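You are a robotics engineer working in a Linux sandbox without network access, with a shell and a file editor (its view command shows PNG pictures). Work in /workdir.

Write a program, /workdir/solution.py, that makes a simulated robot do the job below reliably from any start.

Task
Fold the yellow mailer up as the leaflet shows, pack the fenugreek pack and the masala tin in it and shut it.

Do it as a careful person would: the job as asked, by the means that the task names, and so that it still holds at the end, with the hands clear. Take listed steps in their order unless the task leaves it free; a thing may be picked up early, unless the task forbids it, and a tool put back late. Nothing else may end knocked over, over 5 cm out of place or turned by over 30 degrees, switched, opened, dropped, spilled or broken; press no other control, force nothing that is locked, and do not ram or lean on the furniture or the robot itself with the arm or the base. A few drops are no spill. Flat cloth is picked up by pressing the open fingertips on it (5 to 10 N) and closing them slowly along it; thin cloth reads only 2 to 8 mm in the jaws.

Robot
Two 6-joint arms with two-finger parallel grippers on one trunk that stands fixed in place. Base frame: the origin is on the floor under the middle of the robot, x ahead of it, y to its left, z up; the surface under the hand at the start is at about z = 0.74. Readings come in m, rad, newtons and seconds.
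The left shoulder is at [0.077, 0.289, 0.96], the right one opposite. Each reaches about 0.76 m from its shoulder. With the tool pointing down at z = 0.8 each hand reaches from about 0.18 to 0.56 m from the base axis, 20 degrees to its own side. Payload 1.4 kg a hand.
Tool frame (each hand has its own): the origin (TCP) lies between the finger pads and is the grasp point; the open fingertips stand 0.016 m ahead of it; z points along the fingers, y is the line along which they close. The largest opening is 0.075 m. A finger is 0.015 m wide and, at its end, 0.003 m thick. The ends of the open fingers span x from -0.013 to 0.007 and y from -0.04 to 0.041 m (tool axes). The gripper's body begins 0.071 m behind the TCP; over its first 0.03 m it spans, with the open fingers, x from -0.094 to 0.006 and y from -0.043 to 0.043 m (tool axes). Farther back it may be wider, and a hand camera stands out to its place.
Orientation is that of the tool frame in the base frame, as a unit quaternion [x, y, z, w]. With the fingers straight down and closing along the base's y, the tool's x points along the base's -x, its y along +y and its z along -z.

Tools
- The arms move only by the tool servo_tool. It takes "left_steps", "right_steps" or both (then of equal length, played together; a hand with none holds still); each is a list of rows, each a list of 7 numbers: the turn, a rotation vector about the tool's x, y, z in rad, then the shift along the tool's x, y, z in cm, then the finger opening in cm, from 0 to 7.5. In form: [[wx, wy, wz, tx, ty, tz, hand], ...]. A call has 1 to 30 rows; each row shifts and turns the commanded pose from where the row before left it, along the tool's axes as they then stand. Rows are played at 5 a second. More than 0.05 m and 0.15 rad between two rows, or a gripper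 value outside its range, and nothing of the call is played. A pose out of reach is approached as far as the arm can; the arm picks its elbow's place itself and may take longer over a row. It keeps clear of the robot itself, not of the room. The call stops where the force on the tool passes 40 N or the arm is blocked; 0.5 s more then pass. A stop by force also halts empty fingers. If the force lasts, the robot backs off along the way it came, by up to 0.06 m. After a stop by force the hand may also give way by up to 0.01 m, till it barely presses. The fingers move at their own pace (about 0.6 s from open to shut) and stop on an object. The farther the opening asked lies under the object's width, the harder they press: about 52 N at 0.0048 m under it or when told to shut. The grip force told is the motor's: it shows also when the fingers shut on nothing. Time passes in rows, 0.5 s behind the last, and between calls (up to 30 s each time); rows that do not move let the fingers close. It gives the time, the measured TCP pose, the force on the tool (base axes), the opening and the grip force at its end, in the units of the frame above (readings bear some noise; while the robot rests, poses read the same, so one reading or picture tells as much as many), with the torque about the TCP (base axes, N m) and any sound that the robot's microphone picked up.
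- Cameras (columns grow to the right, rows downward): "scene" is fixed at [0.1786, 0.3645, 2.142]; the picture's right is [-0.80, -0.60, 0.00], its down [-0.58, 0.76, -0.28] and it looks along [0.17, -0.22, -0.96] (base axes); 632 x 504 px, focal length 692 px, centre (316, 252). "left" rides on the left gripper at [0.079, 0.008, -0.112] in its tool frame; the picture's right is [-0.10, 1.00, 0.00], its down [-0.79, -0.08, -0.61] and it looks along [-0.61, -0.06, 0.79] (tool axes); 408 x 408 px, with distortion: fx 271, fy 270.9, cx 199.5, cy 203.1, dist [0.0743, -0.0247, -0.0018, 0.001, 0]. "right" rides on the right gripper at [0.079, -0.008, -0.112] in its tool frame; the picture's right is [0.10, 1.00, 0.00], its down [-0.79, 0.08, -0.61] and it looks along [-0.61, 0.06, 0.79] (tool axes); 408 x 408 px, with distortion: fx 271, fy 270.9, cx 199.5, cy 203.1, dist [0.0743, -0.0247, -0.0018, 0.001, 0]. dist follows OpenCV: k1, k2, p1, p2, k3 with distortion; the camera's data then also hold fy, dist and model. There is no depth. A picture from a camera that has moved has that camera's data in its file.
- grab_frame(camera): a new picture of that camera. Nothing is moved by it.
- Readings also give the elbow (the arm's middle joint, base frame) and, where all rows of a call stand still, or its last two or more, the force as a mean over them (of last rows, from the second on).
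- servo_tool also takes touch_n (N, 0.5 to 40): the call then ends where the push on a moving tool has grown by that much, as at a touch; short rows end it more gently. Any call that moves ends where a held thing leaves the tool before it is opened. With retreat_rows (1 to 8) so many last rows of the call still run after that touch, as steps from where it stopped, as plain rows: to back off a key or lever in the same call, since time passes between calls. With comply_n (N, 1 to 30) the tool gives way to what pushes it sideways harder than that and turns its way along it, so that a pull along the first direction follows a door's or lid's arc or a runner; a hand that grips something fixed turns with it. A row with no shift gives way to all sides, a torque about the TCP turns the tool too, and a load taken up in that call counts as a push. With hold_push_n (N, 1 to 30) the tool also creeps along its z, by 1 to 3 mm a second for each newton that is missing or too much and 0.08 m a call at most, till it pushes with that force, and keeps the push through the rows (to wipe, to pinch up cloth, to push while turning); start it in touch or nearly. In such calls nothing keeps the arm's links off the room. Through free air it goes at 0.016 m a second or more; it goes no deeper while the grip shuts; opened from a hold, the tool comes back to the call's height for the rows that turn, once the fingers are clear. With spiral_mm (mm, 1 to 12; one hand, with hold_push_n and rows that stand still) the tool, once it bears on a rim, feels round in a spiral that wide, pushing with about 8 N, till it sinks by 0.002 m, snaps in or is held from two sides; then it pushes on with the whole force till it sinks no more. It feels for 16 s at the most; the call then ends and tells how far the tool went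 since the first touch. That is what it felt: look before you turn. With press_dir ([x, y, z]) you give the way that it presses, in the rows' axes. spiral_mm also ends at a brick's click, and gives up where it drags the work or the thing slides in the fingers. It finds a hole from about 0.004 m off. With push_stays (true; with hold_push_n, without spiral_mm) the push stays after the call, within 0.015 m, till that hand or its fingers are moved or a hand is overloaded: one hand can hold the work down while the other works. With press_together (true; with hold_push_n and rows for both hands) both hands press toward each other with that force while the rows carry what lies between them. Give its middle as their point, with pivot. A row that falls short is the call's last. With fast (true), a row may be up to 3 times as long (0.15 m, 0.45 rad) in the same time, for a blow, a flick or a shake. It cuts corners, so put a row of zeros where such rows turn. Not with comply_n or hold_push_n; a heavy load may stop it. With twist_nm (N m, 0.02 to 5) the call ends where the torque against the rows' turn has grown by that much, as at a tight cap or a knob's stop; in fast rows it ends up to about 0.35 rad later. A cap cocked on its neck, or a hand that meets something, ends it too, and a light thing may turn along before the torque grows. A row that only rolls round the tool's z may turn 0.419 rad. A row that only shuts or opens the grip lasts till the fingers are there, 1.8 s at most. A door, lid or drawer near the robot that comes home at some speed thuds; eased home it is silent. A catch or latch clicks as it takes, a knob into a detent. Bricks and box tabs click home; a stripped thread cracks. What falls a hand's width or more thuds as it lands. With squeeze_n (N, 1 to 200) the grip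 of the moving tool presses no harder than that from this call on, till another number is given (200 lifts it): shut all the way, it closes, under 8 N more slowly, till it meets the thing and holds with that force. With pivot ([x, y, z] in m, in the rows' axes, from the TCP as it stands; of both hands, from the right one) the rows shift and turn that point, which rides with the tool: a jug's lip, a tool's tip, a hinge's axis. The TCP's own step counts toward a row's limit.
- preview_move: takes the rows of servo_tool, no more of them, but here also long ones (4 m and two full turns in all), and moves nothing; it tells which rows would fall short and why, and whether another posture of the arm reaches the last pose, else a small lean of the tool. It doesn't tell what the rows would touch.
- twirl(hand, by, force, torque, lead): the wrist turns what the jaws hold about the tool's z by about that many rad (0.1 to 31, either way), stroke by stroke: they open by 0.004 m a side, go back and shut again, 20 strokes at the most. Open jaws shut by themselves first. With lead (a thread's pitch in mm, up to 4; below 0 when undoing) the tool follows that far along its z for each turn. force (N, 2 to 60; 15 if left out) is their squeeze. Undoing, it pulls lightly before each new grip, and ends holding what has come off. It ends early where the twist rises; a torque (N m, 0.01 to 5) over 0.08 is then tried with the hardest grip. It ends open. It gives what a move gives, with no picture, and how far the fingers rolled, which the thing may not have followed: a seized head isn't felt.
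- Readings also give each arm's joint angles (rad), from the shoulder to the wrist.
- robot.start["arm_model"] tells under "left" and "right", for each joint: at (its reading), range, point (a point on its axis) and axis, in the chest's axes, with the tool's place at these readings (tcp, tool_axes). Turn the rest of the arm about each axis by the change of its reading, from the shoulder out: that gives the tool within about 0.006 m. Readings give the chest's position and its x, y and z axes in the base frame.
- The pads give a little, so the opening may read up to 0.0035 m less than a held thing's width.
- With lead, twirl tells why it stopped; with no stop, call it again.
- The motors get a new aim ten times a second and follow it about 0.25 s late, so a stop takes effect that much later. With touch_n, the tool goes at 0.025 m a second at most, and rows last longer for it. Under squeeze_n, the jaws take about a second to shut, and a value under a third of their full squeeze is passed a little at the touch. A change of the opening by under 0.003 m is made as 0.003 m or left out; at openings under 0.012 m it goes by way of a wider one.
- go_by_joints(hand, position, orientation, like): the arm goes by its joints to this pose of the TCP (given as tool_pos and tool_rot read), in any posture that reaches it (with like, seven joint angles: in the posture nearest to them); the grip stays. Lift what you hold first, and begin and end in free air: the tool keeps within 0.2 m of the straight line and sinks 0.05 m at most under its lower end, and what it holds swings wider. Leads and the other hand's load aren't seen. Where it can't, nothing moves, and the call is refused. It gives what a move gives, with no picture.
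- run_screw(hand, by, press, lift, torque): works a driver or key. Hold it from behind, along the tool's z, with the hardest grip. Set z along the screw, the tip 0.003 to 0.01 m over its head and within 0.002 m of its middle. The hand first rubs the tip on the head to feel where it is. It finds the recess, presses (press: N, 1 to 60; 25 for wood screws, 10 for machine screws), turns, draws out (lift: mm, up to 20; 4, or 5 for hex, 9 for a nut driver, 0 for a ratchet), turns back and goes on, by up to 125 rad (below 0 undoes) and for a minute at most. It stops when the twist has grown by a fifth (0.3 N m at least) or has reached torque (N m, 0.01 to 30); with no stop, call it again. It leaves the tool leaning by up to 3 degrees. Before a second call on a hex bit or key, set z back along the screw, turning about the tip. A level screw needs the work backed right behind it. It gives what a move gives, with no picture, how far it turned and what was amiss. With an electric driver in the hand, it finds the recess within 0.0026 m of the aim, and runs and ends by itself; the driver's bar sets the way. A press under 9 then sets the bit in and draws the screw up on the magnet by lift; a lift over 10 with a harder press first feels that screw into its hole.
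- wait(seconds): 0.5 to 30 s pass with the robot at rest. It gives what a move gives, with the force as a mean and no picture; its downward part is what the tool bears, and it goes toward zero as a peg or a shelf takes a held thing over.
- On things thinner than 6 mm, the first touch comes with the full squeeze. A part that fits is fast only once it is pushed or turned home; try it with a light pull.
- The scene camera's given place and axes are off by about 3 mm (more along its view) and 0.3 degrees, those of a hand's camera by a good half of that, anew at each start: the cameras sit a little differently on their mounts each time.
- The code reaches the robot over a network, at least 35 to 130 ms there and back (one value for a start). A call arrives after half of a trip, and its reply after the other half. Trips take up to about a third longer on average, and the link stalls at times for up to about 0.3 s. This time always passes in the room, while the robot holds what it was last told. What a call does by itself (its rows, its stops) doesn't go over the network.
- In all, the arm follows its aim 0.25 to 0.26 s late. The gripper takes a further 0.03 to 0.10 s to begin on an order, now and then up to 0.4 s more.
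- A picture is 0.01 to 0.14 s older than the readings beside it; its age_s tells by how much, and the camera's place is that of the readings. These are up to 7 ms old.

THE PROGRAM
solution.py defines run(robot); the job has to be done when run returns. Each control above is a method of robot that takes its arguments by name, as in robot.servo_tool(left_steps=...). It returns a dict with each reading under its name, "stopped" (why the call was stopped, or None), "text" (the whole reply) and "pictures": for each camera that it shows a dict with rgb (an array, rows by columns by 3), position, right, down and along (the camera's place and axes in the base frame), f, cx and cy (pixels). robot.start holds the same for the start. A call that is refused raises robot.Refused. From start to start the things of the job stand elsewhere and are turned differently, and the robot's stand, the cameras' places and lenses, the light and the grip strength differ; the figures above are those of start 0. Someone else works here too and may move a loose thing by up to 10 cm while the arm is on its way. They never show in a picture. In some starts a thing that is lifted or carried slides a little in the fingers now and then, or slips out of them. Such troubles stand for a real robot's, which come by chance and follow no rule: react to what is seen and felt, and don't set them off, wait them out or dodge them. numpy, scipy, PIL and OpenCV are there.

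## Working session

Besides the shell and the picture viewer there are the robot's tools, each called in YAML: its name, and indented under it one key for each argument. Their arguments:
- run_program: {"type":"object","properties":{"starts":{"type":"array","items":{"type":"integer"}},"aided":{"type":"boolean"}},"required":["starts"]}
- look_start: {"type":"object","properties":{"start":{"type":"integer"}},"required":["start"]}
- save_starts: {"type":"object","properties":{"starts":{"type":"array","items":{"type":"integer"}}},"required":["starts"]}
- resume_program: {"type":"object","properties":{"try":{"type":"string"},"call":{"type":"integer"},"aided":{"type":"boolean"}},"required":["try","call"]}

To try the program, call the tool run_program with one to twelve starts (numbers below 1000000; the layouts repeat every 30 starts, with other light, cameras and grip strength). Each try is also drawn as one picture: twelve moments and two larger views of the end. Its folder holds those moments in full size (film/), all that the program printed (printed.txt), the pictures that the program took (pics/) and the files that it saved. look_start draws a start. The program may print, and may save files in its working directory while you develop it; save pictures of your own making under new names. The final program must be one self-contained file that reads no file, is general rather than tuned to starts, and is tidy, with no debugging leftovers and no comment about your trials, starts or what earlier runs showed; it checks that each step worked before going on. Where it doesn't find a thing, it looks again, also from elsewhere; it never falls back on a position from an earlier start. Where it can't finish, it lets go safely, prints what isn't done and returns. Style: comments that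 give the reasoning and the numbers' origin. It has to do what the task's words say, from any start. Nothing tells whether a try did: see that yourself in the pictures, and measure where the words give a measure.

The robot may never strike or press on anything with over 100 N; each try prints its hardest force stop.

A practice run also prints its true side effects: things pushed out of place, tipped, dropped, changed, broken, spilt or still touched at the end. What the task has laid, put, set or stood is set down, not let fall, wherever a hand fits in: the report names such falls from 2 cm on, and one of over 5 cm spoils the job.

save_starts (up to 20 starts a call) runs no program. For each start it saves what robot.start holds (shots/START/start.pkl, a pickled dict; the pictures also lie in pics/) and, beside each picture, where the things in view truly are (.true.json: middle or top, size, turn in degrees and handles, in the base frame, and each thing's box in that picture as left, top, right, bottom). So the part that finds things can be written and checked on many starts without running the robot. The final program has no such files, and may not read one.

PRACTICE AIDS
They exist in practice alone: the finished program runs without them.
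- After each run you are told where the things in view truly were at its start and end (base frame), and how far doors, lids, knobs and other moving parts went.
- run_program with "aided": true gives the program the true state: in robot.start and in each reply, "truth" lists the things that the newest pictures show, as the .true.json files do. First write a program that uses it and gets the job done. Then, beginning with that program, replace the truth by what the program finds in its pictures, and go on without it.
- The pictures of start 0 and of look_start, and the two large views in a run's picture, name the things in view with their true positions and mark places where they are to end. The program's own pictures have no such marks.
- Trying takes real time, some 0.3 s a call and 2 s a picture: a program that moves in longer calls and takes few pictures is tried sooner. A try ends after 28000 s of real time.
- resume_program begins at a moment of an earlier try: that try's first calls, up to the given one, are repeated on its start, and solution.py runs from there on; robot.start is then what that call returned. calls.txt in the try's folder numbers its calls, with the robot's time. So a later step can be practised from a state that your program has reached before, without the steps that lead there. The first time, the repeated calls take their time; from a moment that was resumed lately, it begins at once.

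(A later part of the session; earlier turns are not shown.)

```bash
cd /workdir; diff /tmp/src_096/c_motion.py src/c_motion.py; diff /tmp/src_096/e_job.py src/e_job.py | sed -n 1,140p | cut -c1-200
```

```text
176c176
<         for _ in range(4):
---
>         for more in np.arange(7) * 0.4:
178c178
<             if np.linalg.norm(lack @ levers(hand.side, hand.q, point)) * 1000 < within:
---
>             if np.linalg.norm(lack @ levers(hand.side, hand.q, point)) * 1000 < within + more:
2c2
< SIDEWAYS = [(s * a, b) for s in (-1, 1) for a in (35, 45, 55, 65, 75) for b in (-20, -10, 0, 10, 20, 30)]
---
> SIDEWAYS = [(s * a, b) for s in (-1, 1) for a in (35, 45, 55, 65, 75) for b in (-20, -10, 0, 10, 20, 32, 45)]
6c6,7
< LID_SPOTS = [(side + ' wing', (s * 122, 200), (s * 106, 200)) for side, s in SIGN.items()] + [('flap', (u, 265)) for u in (-68, 68)]
---
> WING_SPOTS = [(side + ' wing', (s * u, v), (s * later, v)) for side, s in SIGN.items() for u, later, v in ((122, 106, 200), (112, 100, 216))]
> FLAP_SPOTS = [('flap', (u, v)) for u in (-68, 68) for v in (252, 265)]
67c68
<     def stand_clear(self, far):
---
>     def stand_clear(self, far, *toward):
70c71
<             self.perch(hand, [self.box], far, flat(lattice((230, -420), (700, 520), 60)) + TABLE * Z)
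---
>             self.perch(hand, [self.box, *toward], far, flat(lattice((230, -420), (700, 520), 60)) + TABLE * Z)
92c93
<     def plan(self, work, hold=None, drags=2):
---
>     def plan(self, work, hold=None, drags=2, enough=9):
99c100
<             if attempt == drags or (best and best[0] > work.merit.max() + (hold.merit.max() - 1.3 if hold else 0) + 0.5):
---
>             if attempt == drags or (best and best[0] > min(work.merit.max() + (hold.merit.max() - 1.3 if hold else 0) + 0.5, enough)):
216,217c217,221
<         self.plan(tilts[42])
<         most = next((tilt for tilt in (62, 52) if (choose(self.hands, self.box, self.ground, tilts[tilt]) or [-9])[0] > 0.9), 42)
---
>         again = self.angle(BACK) > 5
>         with suppress(Trouble):
>             self.plan(tilts[52 if again else 42])
>         scores = {tilt: (choose(self.hands, self.box, self.ground, tilts[tilt]) or [-9])[0] for tilt in (62, 52)}
>         most = next((tilt for tilt in scores if scores[tilt] > (0.2 if again else 0.9)), 42)
242c246
<         self.wait(2)
---
>         self.wait(6)
275,278c279,282
<     def shove(self, hand, work, i, path, spring, force=0, more=0):
<         """Push the card along a path and follow it back as far as it springs.  The force, which the arm would not
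<         give by itself, grows from a fourth on the way to the whole at the end; up to so much more is added there
<         if the arm has given way."""
---
>     def shove(self, hand, work, i, spring, force=0, most=0):
>         """Push the card along its path and follow it back as far as it springs.  A force, which the arm would not give
>         by itself, grows from a fourth on the way to the whole at the end; or up to the most is added as it is lacking."""
>         push = work.details[i]
281,293c285,293
<         self.move(hand, [work.poses[i, 1]], step=15, hold=0)
<         name = moving(path)
<         span = abs(path[-1][name] - path[0][name])
<         self.loose |= {name, work.details[i][0][0]}
<         parts = np.linspace(0, 1, int(span / 8) + 2)
<         arc = [pushing(path, *work.details[i], part) for part in parts]
<         normals = [facing(path) * folded(between(path, part))[INDEX[work.details[i][0][0]], :3, 2] for part in parts]
<         self.move(hand, [(pose, 0, force * min(part, 0.25) * normal) for pose, part, normal in zip(arc, parts, normals)], step=14)
<         if more:
<             for _ in range(3):
<                 force = np.clip(force + 0.7 * self.shortfall(hand) @ normals[-1], force, more)
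<                 note('  more %.1f' % force)
<                 self.move(hand, [(arc[-1], 0, force * normals[-1])], hold=3)
---
>         self.move(hand, [work.poses[i, 0]], hold=1)
>         self.settle(hand, 2.5)
>         self.move(hand, [work.poses[i, 1], work.poses[i, 2]], step=15, hold=0)
>         self.loose |= {moving(push.path), push.spot[0]}
>         steps = np.linspace(0, push.keys, int(push.keys * 5) + 2)
>         arc, _, axes, _ = zip(*map(push.at, steps))
>         normals = facing(push.path) * np.array(axes)[..., 2]
>         if most:
>             self.insist(hand, push, 0, push.keys + 1.5, most)
294a295
>             self.move(hand, [(pose, 0, force * min(step / push.keys, 0.25) * normal) for pose, step, normal in zip(arc, steps, normals)], step=14)
296c297
<         back = [pose for pose, part in zip(arc, parts) if (1 - part) * span < spring + 15][::-1]
---
>         back = [pose for pose, step in zip(arc, steps) if (push.keys - step) * 40 < spring + 15][::-1]
299c300
<     def push(self, changes, spots, holds, touching=(), spring=65, sways=((0, 0),), leans=LEANS, force=0, more=0):
---
>     def push(self, changes, spots, holds, touching=(), spring=65, sways=((0, 0),), leans=LEANS, force=0, most=0):
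306c307
<         self.shove(hand, work, i, path, spring, force, more)
---
>         self.shove(hand, work, i, spring, force, most)
321c322
<         self.push(changes, spots, pins(FLOOR_SPOTS + [(-s * 125, v, 0.5) for v in (-20, 10)]), (), 60, sways, more=5)
---
>         self.push(changes, spots, pins(FLOOR_SPOTS + [(-s * 125, v, 0.5) for v in (-20, 10)]), (), 60, sways, most=6)
366,367c367,368
<         note('nudge', ways.details[i][0], self.tell(ways.poses[i, 1]))
<         self.shove(hand, ways, i, path, 20, more=3)
---
>         note('nudge', ways.details[i].spot, self.tell(ways.poses[i, 1]))
>         self.shove(hand, ways, i, 20, most=3)
382c383
<             self.nudge(hand, {BACK: 94}, LID_SPOTS[2:], LID_SPOTS)
---
>             self.nudge(hand, {BACK: 94}, FLAP_SPOTS, WING_SPOTS)
428c429
<         for far in (None, 560, 440, 660):
---
>         for far, y in ((None, 0), (440, -200), (560, 0), (400, -350), (660, 200)):
430,431c431,432
<                 self.stand_clear(far)
<             for camera in ('scene', *SIDES):
---
>                 self.stand_clear(far, lying(360, y, -90))
>             for camera in ('scene', RIGHT, LEFT):
466c467
<         hand, i, _ = self.plan(work)
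---
>         hand, i, _ = self.plan(work, enough=0.9)
569c570
<         self.push([{BACK: (self.angle(BACK) + to) / 2, 'lid': 8}, {BACK: to, 'lid': 16}], LID_SPOTS, pins(holds, 64),
---
>         self.push([{BACK: (self.angle(BACK) + to) / 2, 'lid': 8}, {BACK: to, 'lid': 16}], WING_SPOTS + FLAP_SPOTS, pins(holds, 64),
614c615
<         self.push(changes, [(name, (s * 139, 184), (s * 134, 184))], grip_ways, (), 60, [(-30 * s, -25), (-50 * s, -20), (-45 * s, -45)], more=5)
---
>         self.push(changes, [(name, (s * 136, 188), (s * 134, 186))], grip_ways, (), 60, [(-30 * s, -25), (-50 * s, -20), (-45 * s, -45)], most=6)
```

```bash
cd /workdir; for r in 092 096 103; do echo "#### $r"; for d in runs/${r}_start*; do echo "$(basename $d): $(grep -E "engaged|levered" $d/out.txt | tr '\n' ' ' | sed 's/engaged/e/g; s/levered/L/g; s/  */ /g' | cut -c1-170)"; done; done; cat /tmp/base.py; cat dev/lab.py
```

```text
#### 092
092_start30:  e -0.5 50.6 e 1.5 48.3 e -2 51.3 e -0.5 55.2 L 62 55.0 
092_start31:  e -0.5 55.1 L 62 54.8 
092_start32:  e -0.5 55.1 L 62 55.0 
092_start33:  e -0.5 50.3 e 1.5 51.5 e -2 54.6 L 62 55.0 
092_start34:  e -0.5 55.2 L 62 55.0 
092_start35:  e -0.5 55.1 L 62 55.1 
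092_start36:  e -0.5 55.3 L 62 55.0 
092_start37:  e -0.5 54.9 L 62 49.0 e 1.5 54.9 L 62 54.9 
092_start38:  e -0.5 55.3 L 62 54.9 
092_start39:  e -0.5 54.7 L 62 54.7 
092_start40:  e -0.5 51.8 e 1.5 48.4 e -2 47.9 e 0.5 54.9 L 62 46.7 e -0.5 55.1 L 62 55.1 
092_start41:  e -0.5 52.1 e 1.5 54.9 L 62 54.6 
#### 096
096_start42:  e -0.5 55.0 L 62 46.8 e 1.5 54.3 L 62 54.5 
096_start43:  e -0.5 55.5 L 42 55.2 
096_start44:  e -0.5 50.5 e 1.5 49.0 e -2 50.3 e 0.5 55.0 L 62 54.8 
096_start45:  e -0.5 55.0 L 62 54.8 
096_start46:  e -0.5 54.7 L 62 54.7 
096_start47:  e -0.5 55.0 L 62 55.0 
096_start48:  e -0.5 55.0 L 62 55.0 
096_start49:  e -0.5 55.0 L 62 54.9 
096_start50:  e -0.5 54.7 
096_start51:  e -0.5 49.4 e 1.5 48.3 e -2 54.8 L 62 54.8 
096_start52:  e -0.5 54.8 L 62 54.6 
096_start53:  e -0.5 55.4 L 62 55.3 
#### 103
103_start54:  e -0.5 55.5 L 62 47.3 e 1.5 48.8 e -0.5 50.5 e -0.5 55.0 L 62 55.0 
103_start55:  e -0.5 54.8 L 62 49.6 e 1.5 55.1 L 62 55.1 
103_start56:  e -0.5 54.9 L 52 46.5 e -0.5 54.9 L 52 54.9 
103_start57:  e -0.5 50.0 e 1.5 49.2 e -2 49.6 e 0.5 55.0 L 62 54.8 
103_start58:  e -0.5 50.0 e -0.5 54.6 L 62 47.3 e 1.5 49.1 e -2 55.2 L 62 55.2 
103_start59:  e -0.5 55.0 L 42 54.7 
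103_start60:  e -0.5 54.1 L 62 46.9 e -0.5 55.1 L 62 55.1 
103_start61:  e -0.5 55.2 L 62 46.6 e 1.5 54.8 L 62 54.8 
103_start62:  e -0.5 49.7 e 1.5 49.0 e -2 50.8 e 0.5 55.1 L 62 54.9 
103_start73:  e -0.5 52.0 e 1.5 54.8 L 42 49.8 e -2 51.5 e 0.5 62.8 
103_start74:  e -0.5 51.5 e 1.5 48.3 e -2 54.7 L 62 55.0 
103_start78:  e -0.5 55.4 L 62 55.4 
exec(open('/workdir/dev/lab.py').read())
def note(*a): print(*a)
Sight=Watch
exec(open('/workdir/src/e_job.py').read())
def tell(P): z=-P[:3,2]; return '[%.0f %.0f %.0f h%.0f l%.0f,%.0f]'%(*moved(P,TIP),np.degrees(np.arctan2(P[1,0],P[0,0])),np.degrees(np.arcsin(z[0])),np.degrees(np.arcsin(z[1])))
def job(run,start,call):
    fs=sorted(int(os.path.basename(f)[:-4]) for f in glob.glob('/workdir/runs/%03d_start%d/st/[0-9]*.pkl'%(run,start))); call=max(c for c in fs if c<=call)
    d,H,a,box,t=state(run,start,call)
    g=Job.__new__(Job); g.__dict__.update(d); g.hands=H; g.ground=Ground.__new__(Ground); g.ground.__dict__.update(pickle.load(open('/workdir/runs/%03d_start%d/st/ground.pkl'%(run,start),'rb'))); g.tell=tell; g.truth=t
    return g
import sys,time,pickle,glob,os; sys.path[:0]=['/workdir/dev','/workdir']
exec(''.join(open('/workdir/src/'+f).read() for f in('a_geometry.py','b_ways.py','c_motion.py','d_sight.py','d_watch.py')))
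np.set_printoptions(precision=1,suppress=True,linewidth=170)
def logs(run,start='*'): return pickle.load(open(glob.glob('/workdir/runs/%03d_start%s'%(run,start))[0]+'/log.pkl','rb'))[1]
def mkview(l,raw=False,seat=None):
    n,c,rd,r,ang,box=l[:6]; H={h:Hand(h,rd) for h in SIDES}
    if len(l)>6:
        for h in H:
            for k in('seat',) if raw else l[6][h]: H[h].__dict__[k]=l[6][h][k]
    if seat is not None and c in H: H[c].seat=seat[c]
    return View(r['pictures'][c],H.values(),H.get(c))
def draw(f,k,zoom=1,crop=None):
    v=f.views[k]; P=f.panels(); own,spots,across,inside=f.edges(k,P); im=v.picture['rgb'][...,::-1].copy(); im=(255*(im/255.)**.8).astype(np.uint8); im[v.seen<.5]//=2
    q=project(v.picture,moved(inverse(f.camera(k)),carried(P,own,spots))); o=np.zeros(2)
    if not v.rider:
        c=project(v.picture,moved(inverse(f.camera(k)),P[0,:3,3]+(30,0,30))); zoom=408/(v.picture['f']/np.linalg.norm(P[0,:3,3]-v.pose[:3,3])*560); o=204-c*zoom
    elif zoom!=1: o=204-q.mean(0)*zoom
    im=cv2.warpAffine(im,np.array([[zoom,0,o[0]],[0,zoom,o[1]]],float),(408,408),flags=cv2.INTER_CUBIC)
    if len(own):
        found,clear,_,_=f.measure(k,P,(own,spots,across,inside),2)
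        for p,a,b,i in zip(q*zoom+o,found,clear,inside): cv2.circle(im,tuple(p.round().astype(int).tolist()),1,((255,0,0) if i else (0,160,0)) if b>.5 and abs(a)<1.5 else (0,0,255),-1)
    return im
def sheet(ims,nc=4):
    ims=list(ims)
    while len(ims)%nc and len(ims)>nc: ims.append(ims[0]*0)
    cv2.imwrite('/workdir/v/a.png',np.vstack([np.hstack(ims[k:k+nc]) for k in range(0,len(ims),nc)]))
def state(run,start,call):
    d,hs,(a,t)=pickle.load(open('/workdir/runs/%03d_start%d/st/%d.pkl'%(run,start,call),'rb')); H={}
    for h in hs: H[h]=Hand.__new__(Hand); H[h].__dict__.update(hs[h])
    m=t['yellow mailer']; box=shift(d['off'] if d.get('off') is not None else np.zeros(3))@lying(m['centre'][0]*1000,m['centre'][1]*1000,m['yaw'])
    return d,H,a,box,t
def contacts(run,start,call,side,far=4):
    d,H,a,box,t=state(run,start,call); h=H[side]; P=folded(a); tip=moved(inverse(box)@h.pose(),TIP); goal=moved(inverse(box)@h.placed(h.goal)[0],TIP)
    print(call,'tip',tip,'goal',goal,'z',-(inverse(box)@h.pose())[:3,2]*90)
    E=np.vstack([SHUT_EDGES,BULK])
    for i,n in enumerate(NAMES):
        l=moved(inverse(box@P[i])@h.pose(),E); dist=np.hypot(np.maximum(outside(n,l),0),np.maximum(abs(l[:,2])-1.5,0))
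        k=np.flatnonzero(dist<far)
        if len(k): print('   ',n,a.get(n),'n',len(k),'min %.1f'%dist.min(),'at',l[dist.argmin()],'tool',E[dist.argmin()],'u-range',l[k,0].min().round(),l[k,0].max().round(),'z',l[k,2].min().round(),l[k,2].max().round())
```

```bash
cd /workdir; cat src/a_geometry.py
```

```text
from contextlib import suppress

import cv2
import numpy as np
from scipy.linalg import block_diag
from scipy.optimize import least_squares
from scipy.spatial import cKDTree
from scipy.spatial.transform import Rotation

LEFT, RIGHT = 'left', 'right'
SIDES = (LEFT, RIGHT)
SIGN = {LEFT: -1, RIGHT: 1}
X, Y, Z = np.eye(3)
TABLE = 740.0
HALF = 1.5


# ---------------------------------------------------------------- frames
def unit(v):
    v = np.asarray(v, float)
    return v / np.maximum(np.linalg.norm(v, axis=-1, keepdims=True), 1e-12)


def cos(degrees):
    return np.cos(np.radians(degrees))


def sin(degrees):
    return np.sin(np.radians(degrees))


def frame(axes=np.eye(3), origin=(0, 0, 0)):
    axes, origin = np.asarray(axes, float), np.asarray(origin, float)
    pose = np.zeros(np.broadcast_shapes(axes.shape[:-2], origin.shape[:-1]) + (4, 4))
    pose[..., :3, :3], pose[..., :3, 3], pose[..., 3, 3] = axes, origin, 1
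    return pose


def shift(by):
    return frame(origin=by)


def spin(axis, radians):
    """Rotation matrices about one unit axis."""
    k = np.cross(np.eye(3), axis)
    a = np.asarray(radians, float)[..., None, None]
    return np.eye(3) + np.sin(a) * k + (1 - np.cos(a)) * (k @ k)


def turn(axis, degrees, about=(0, 0, 0)):
    return shift(about) @ frame(spin(axis, np.radians(degrees))) @ shift(-np.asarray(about, float))


def from_rotvec(v):
    return spin(unit(v), np.linalg.norm(v))


def to_rotvec(axes):
    return Rotation.from_matrix(axes).as_rotvec()


def moved(pose, points):
    points = np.asarray(points, float)
    if points.ndim == 1:
        return pose[..., :3, :3] @ points + pose[..., :3, 3]
    return points @ np.swapaxes(pose[..., :3, :3], -1, -2) + pose[..., None, :3, 3]


def inverse(pose):
    back = np.swapaxes(pose[..., :3, :3], -1, -2)
    return frame(back, -(back @ pose[..., :3, 3:])[..., 0])


def lying(x, y, yaw):
    """Frame of something that lies on the table, at the middle of the card's thickness."""
    x, y, yaw = np.broadcast_arrays(x, y, yaw)
    return frame(spin(Z, np.radians(yaw)), np.stack([x, y, np.full(x.shape, TABLE + HALF)], -1))


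def place_of(pose):
    return np.array([pose[0, 3], pose[1, 3], np.degrees(np.arctan2(pose[1, 0], pose[0, 0]))])


# ---------------------------------------------------------------- the arms
ROOT = {LEFT: np.array([60., 300, 960]), RIGHT: np.array([60., -300, 960])}
LINKS = np.array([(20, 0, 0), (0, 0, 264), (-60, 0, 245), (0, 0, 74.)])
WRIST = np.array([-44, 0, -166.3])
MOTOR = np.array([-66., 0, 0])
LOW = np.array([-2.58, -1.536, 0.35, -1.536, -1.536, -2.06])
HIGH = np.array([2.58, 2.06, 3.054, 1.536, 1.536, 2.06])
STIFFNESS = np.array([80, 80, 80, 10, 10, 10.])


def joints_of(side, reading):
    q, sign = reading[side + '_joint angles'], 1 if side == RIGHT else -1
    return np.array([sign * q[0], q[1], q[3], q[4], sign * (q[5] - np.pi / 2), sign * q[6]])


def forward(side, q):
    """Tool pose and the five points shoulder, elbow, forearm's end, wrist, wrist motor."""
    heading = spin(Z, q[..., 0])
    points = [ROOT[side] + heading @ LINKS[0]]
    for i in (1, 2, 3):
        axes = heading @ spin(Y, q[..., 1:i + 1].sum(-1))
        points.append(points[-1] + axes @ LINKS[i])
    points.append(points[-1] + axes @ MOTOR)
    axes = axes @ spin(X, q[..., 4]) @ spin(Z, q[..., 5])
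    return frame(axes, points[3] - axes @ WRIST), np.stack(points, -2)


def backward(side, pose):
    """Joint angles for tool poses, and how far (rad) they stay inside the joints' ranges."""
    x, y, z = np.moveaxis(moved(pose, WRIST) - ROOT[side], -1, 0)
    heading = np.arctan2(y, x)
    m = spin(Z, -heading) @ pose[..., :3, :3]
    dip = np.arctan2(m[..., 0, 2], m[..., 2, 2]) % (2 * np.pi)
    out, up = np.hypot(x, y) - LINKS[0, 0] - LINKS[3, 2] * np.sin(dip), z - LINKS[3, 2] * np.cos(dip)
    upper, fore = np.linalg.norm(LINKS[1:3], axis=1)
    bend = np.arccos(np.clip((out ** 2 + up ** 2 - upper ** 2 - fore ** 2) / (2 * upper * fore), -1, 1))
    shoulder = np.arctan2(out, up) - np.arctan2(fore * np.sin(bend), upper + fore * np.cos(bend))
    elbow = bend - np.arctan2(LINKS[2, 0], LINKS[2, 2])
    q = np.stack([heading, shoulder, elbow, dip - shoulder - elbow, -np.arcsin(np.clip(m[..., 1, 2], -1, 1)),
                  np.arctan2(m[..., 1, 0], m[..., 1, 1])], -1)
    return q, np.minimum(q - LOW, HIGH - q).min(-1)


def hinges(side, q):
    """The joints' axes and a point on each."""
    pose, at = forward(side, q)
    heading = spin(Z, q[..., 0])
    bend, swing = heading[..., 1], (heading @ spin(Y, q[..., 1:4].sum(-1)))[..., 0]
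    return (np.stack([heading[..., 2], bend, bend, bend, swing, pose[..., :3, 2]], -2),
            np.concatenate([0 * at[..., :1, :] + ROOT[side], at[..., (0, 1, 2, 3, 3), :]], -2))


def levers(side, q, point):
    """Motion (m per rad) of a point of the tool for each joint."""
    axes, anchors = hinges(side, q)
    return np.cross(axes, moved(forward(side, q)[0], point)[..., None, :] - anchors) / 1000


def softness(side, q):
    """How far (degrees per N) the hand tips over when its fingertips press down."""
    pose, at = forward(side, q)
    arms = (moved(pose, TIP)[..., None, :] - at) @ spin(Z, q[..., 0])
    ahead = (arms[..., :3, 0] / STIFFNESS[1:4]).sum(-1)
    aside = arms[..., 3, 1] * np.cos(q[..., 1:4].sum(-1)) / STIFFNESS[4]
    return np.degrees(np.hypot(ahead, aside) / 1000)


# ---------------------------------------------------------------- the hand's shape
TIP = np.array([2., 0, 16])
FINGER = np.array([(-60, -80, 24), (-43, -46, 17), (-19, -30, 7.5), (4, -13, 3.5), (16, -2, 3.)])
FINGER_BACK = 7.0
LINK = 42
BLOCKS = np.array([[(-94, -45, -101), (8, 45, -60)], [(68, -24, -136), (100, 24, -104)],
                   [(-14, -8, -130), (70, 8, -115)], [(-76, -32, -198), (-12, 32, -100)]], float)
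BONES = np.array([np.interp(np.r_[0:1:6j, 1.2:2:6j, 2.33:4:6j], range(5), one) for one in np.eye(5)]).T


def lattice(low, high, step):
    axes = [np.linspace(a, b, int(np.ceil((b - a) / step)) + 1) for a, b in zip(low, high)]
    return np.stack(np.meshgrid(*axes), -1).reshape(-1, len(axes))


CORNERS = np.vstack([lattice(a, b, 999) for a, b in BLOCKS])
BULK = np.vstack([lattice(a, b, 34) for a, b in BLOCKS])


def finger_points(opening):
    return np.array([(x, s * (opening / 2 + y), z) for s in (1, -1) for z, edge, thick in FINGER
                     for x in (edge, FINGER_BACK) for y in (0, thick)])


HULL = np.vstack([CORNERS, finger_points(50)[1::2]])


def finger_gap(points, opening):
    """Distance of points (tool axes) from the fingers, never overrated."""
    x, y, z = np.moveaxis(points, -1, 0)
    out = abs(y) - opening / 2
    edge, thick = np.interp(z, FINGER[:, 0], FINGER[:, 1]), np.interp(z, FINGER[:, 0], FINGER[:, 2])
    return np.maximum.reduce([z - FINGER[-1, 0], FINGER[0, 0] - z, x - FINGER_BACK, 0.75 * (edge - x),
                              -out, out - thick])


def body_gap(points):
    x, y, z = np.moveaxis(points, -1, 0)
    return np.minimum.reduce([np.maximum(np.maximum(abs(x - c[0]) - h[0], abs(y - c[1]) - h[1]), abs(z - c[2]) - h[2])
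                              for c, h in zip(BLOCKS.mean(1), (BLOCKS[:, 1] - BLOCKS[:, 0]) / 2)])


def bones(points):
    """Points along upper arm (6), forearm (6), wrist (3) and wrist motor (3)."""
    return BONES @ points


GUARDED = np.vstack([CORNERS, finger_points(75).reshape(2, len(FINGER), 4, 3)[:, (0, -1), 1::2].reshape(-1, 3)])


def trunk_gap(pose):
    """Room between the hand and where it may not go: the robot's stand and the arms' feet, which the robot refuses
    to come within 22 mm of, and the room's side walls."""
    x, y, z = np.moveaxis(moved(pose, GUARDED), -1, 0)
    stand = np.linalg.norm(np.maximum([x - 146, abs(y) - 426, z - 851], 0), axis=0)
    foot = np.linalg.norm([x - 60, abs(y) - 300, np.maximum(z - 980, 0)], axis=0) - 51
    return np.minimum.reduce([stand - 22, foot - 22, x - 40, y + 570, 720 - y]).min(-1)


# ---------------------------------------------------------------- the blank
def mirrored(half):
    return half + [(-u, v) for u, v in half[::-1]]


def blank():
    """name: (parent, point on the crease, direction away from the crease, outline)."""
    panels = {'floor': (None, (0, 61.5), (0, -1), mirrored([(103.2, -61.5), (103.2, 61.5)])),
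              'front wall': ('floor', (0, -61.5), (0, -1), mirrored([(100, -61.5), (100, -124.5)])),
              'back wall': ('floor', (0, 61.5), (0, 1), mirrored([(100, 61.5), (100, 125)])),
              'lid': ('back wall', (0, 125), (0, 1), mirrored([(92, 125), (92, 243)])),
              'flap': ('lid', (0, 243), (0, 1), mirrored([(87, 243), (87, 280), (81, 294), (67, 300)]))}
    ear = [(100, 66), (153, 66), (157, 70), (157, 106), (133, 119), (100, 122)]
    for side, s in ((LEFT, -1), (RIGHT, 1)):
        for name, parent, outline in (
                ('front ear', 'front wall', [(u, -v) for u, v in ear]),
                ('back ear', 'back wall', ear),
                ('outer wall', 'floor', [(103.2, -61.5), (166.3, -61.5), (166.3, 61.5), (103.2, 61.5)]),
                ('wall top', side + ' outer wall', [(166.3, -58.5), (173, -58.5), (173, 58.5), (166.3, 58.5)]),
                ('inner wall', side + ' wall top', [(173, -58.5), (235, -56), (235, 56), (173, 58.5)]),
                ('wing', 'lid', [(92, 125), (110, 135), (130, 156), (146, 180), (146, 217), (92, 236)])):
            panels[side + ' ' + name] = (parent, (s * outline[0][0], 0), (s, 0), [(s * u, v) for u, v in outline])
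    return panels


def anticlockwise(outline):
    p = np.array(outline, float)
    q = np.roll(p, -1, 0)
    return p if (p[:, 0] * q[:, 1] - p[:, 1] * q[:, 0]).sum() > 0 else p[::-1]


WALL_PARTS = (' outer wall', ' wall top', ' inner wall')
PANELS = blank()
NAMES = list(PANELS)
INDEX = {name: i for i, name in enumerate(NAMES)}
OUTLINE = {name: anticlockwise(panel[3]) for name, panel in PANELS.items()}
OUTWARD = {name: unit(np.roll(p, -1, 0) - p)[:, ::-1] * (1, -1) for name, p in OUTLINE.items()}


def flat(p):
    p = np.asarray(p, float)
    return np.concatenate([p, np.zeros(p.shape[:-1] + (1,))], -1)


def crease(name):
    """A point on a panel's crease, the direction away from it and the axis it folds up about."""
    point, out = flat(PANELS[name][1]), flat(PANELS[name][2])
    return point, out, np.cross(out, Z)


def outside(name, p):
    """How far points of the flat blank lie outside a panel (below 0: inside)."""
    return (p[..., :2] @ OUTWARD[name].T - (OUTWARD[name] * OUTLINE[name]).sum(1)).max(-1)


def folded(angles):
    """Every panel's frame in the box's."""
    poses = []
    for name in NAMES:
        point, _, axis = crease(name)
        poses.append((poses[INDEX[PANELS[name][0]]] if poses else np.eye(4)) @ turn(axis, angles.get(name, 0), point))
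    return np.array(poses)


def rim(outline, step):
    """Points along an outline and its outward normals there."""
    points, normals = [], []
    for a, b in zip(outline, np.roll(outline, -1, 0)):
        count = int(np.ceil(np.linalg.norm(b - a) / step))
        points += [a + (b - a) * (i + 0.5) / count for i in range(count)]
        normals += [unit(b - a)[::-1] * (1, -1)] * count
    return flat(points), flat(normals)


def dots(name):
    inner = lattice(OUTLINE[name].min(0), OUTLINE[name].max(0), 15)
    return np.vstack([flat(OUTLINE[name]), rim(OUTLINE[name], 8)[0], flat(inner[outside(name, inner) < -5])])


DOTS = np.vstack([dots(name) for name in NAMES])
DOT_PANEL = np.concatenate([np.full(len(dots(name)), i) for i, name in enumerate(NAMES)])


def carried(poses, panels, points):
    return (poses[panels, :3, :3] @ points[..., None])[..., 0] + poses[panels, :3, 3]


def cloud(angles):
    return carried(folded(angles), DOT_PANEL, DOTS)
```

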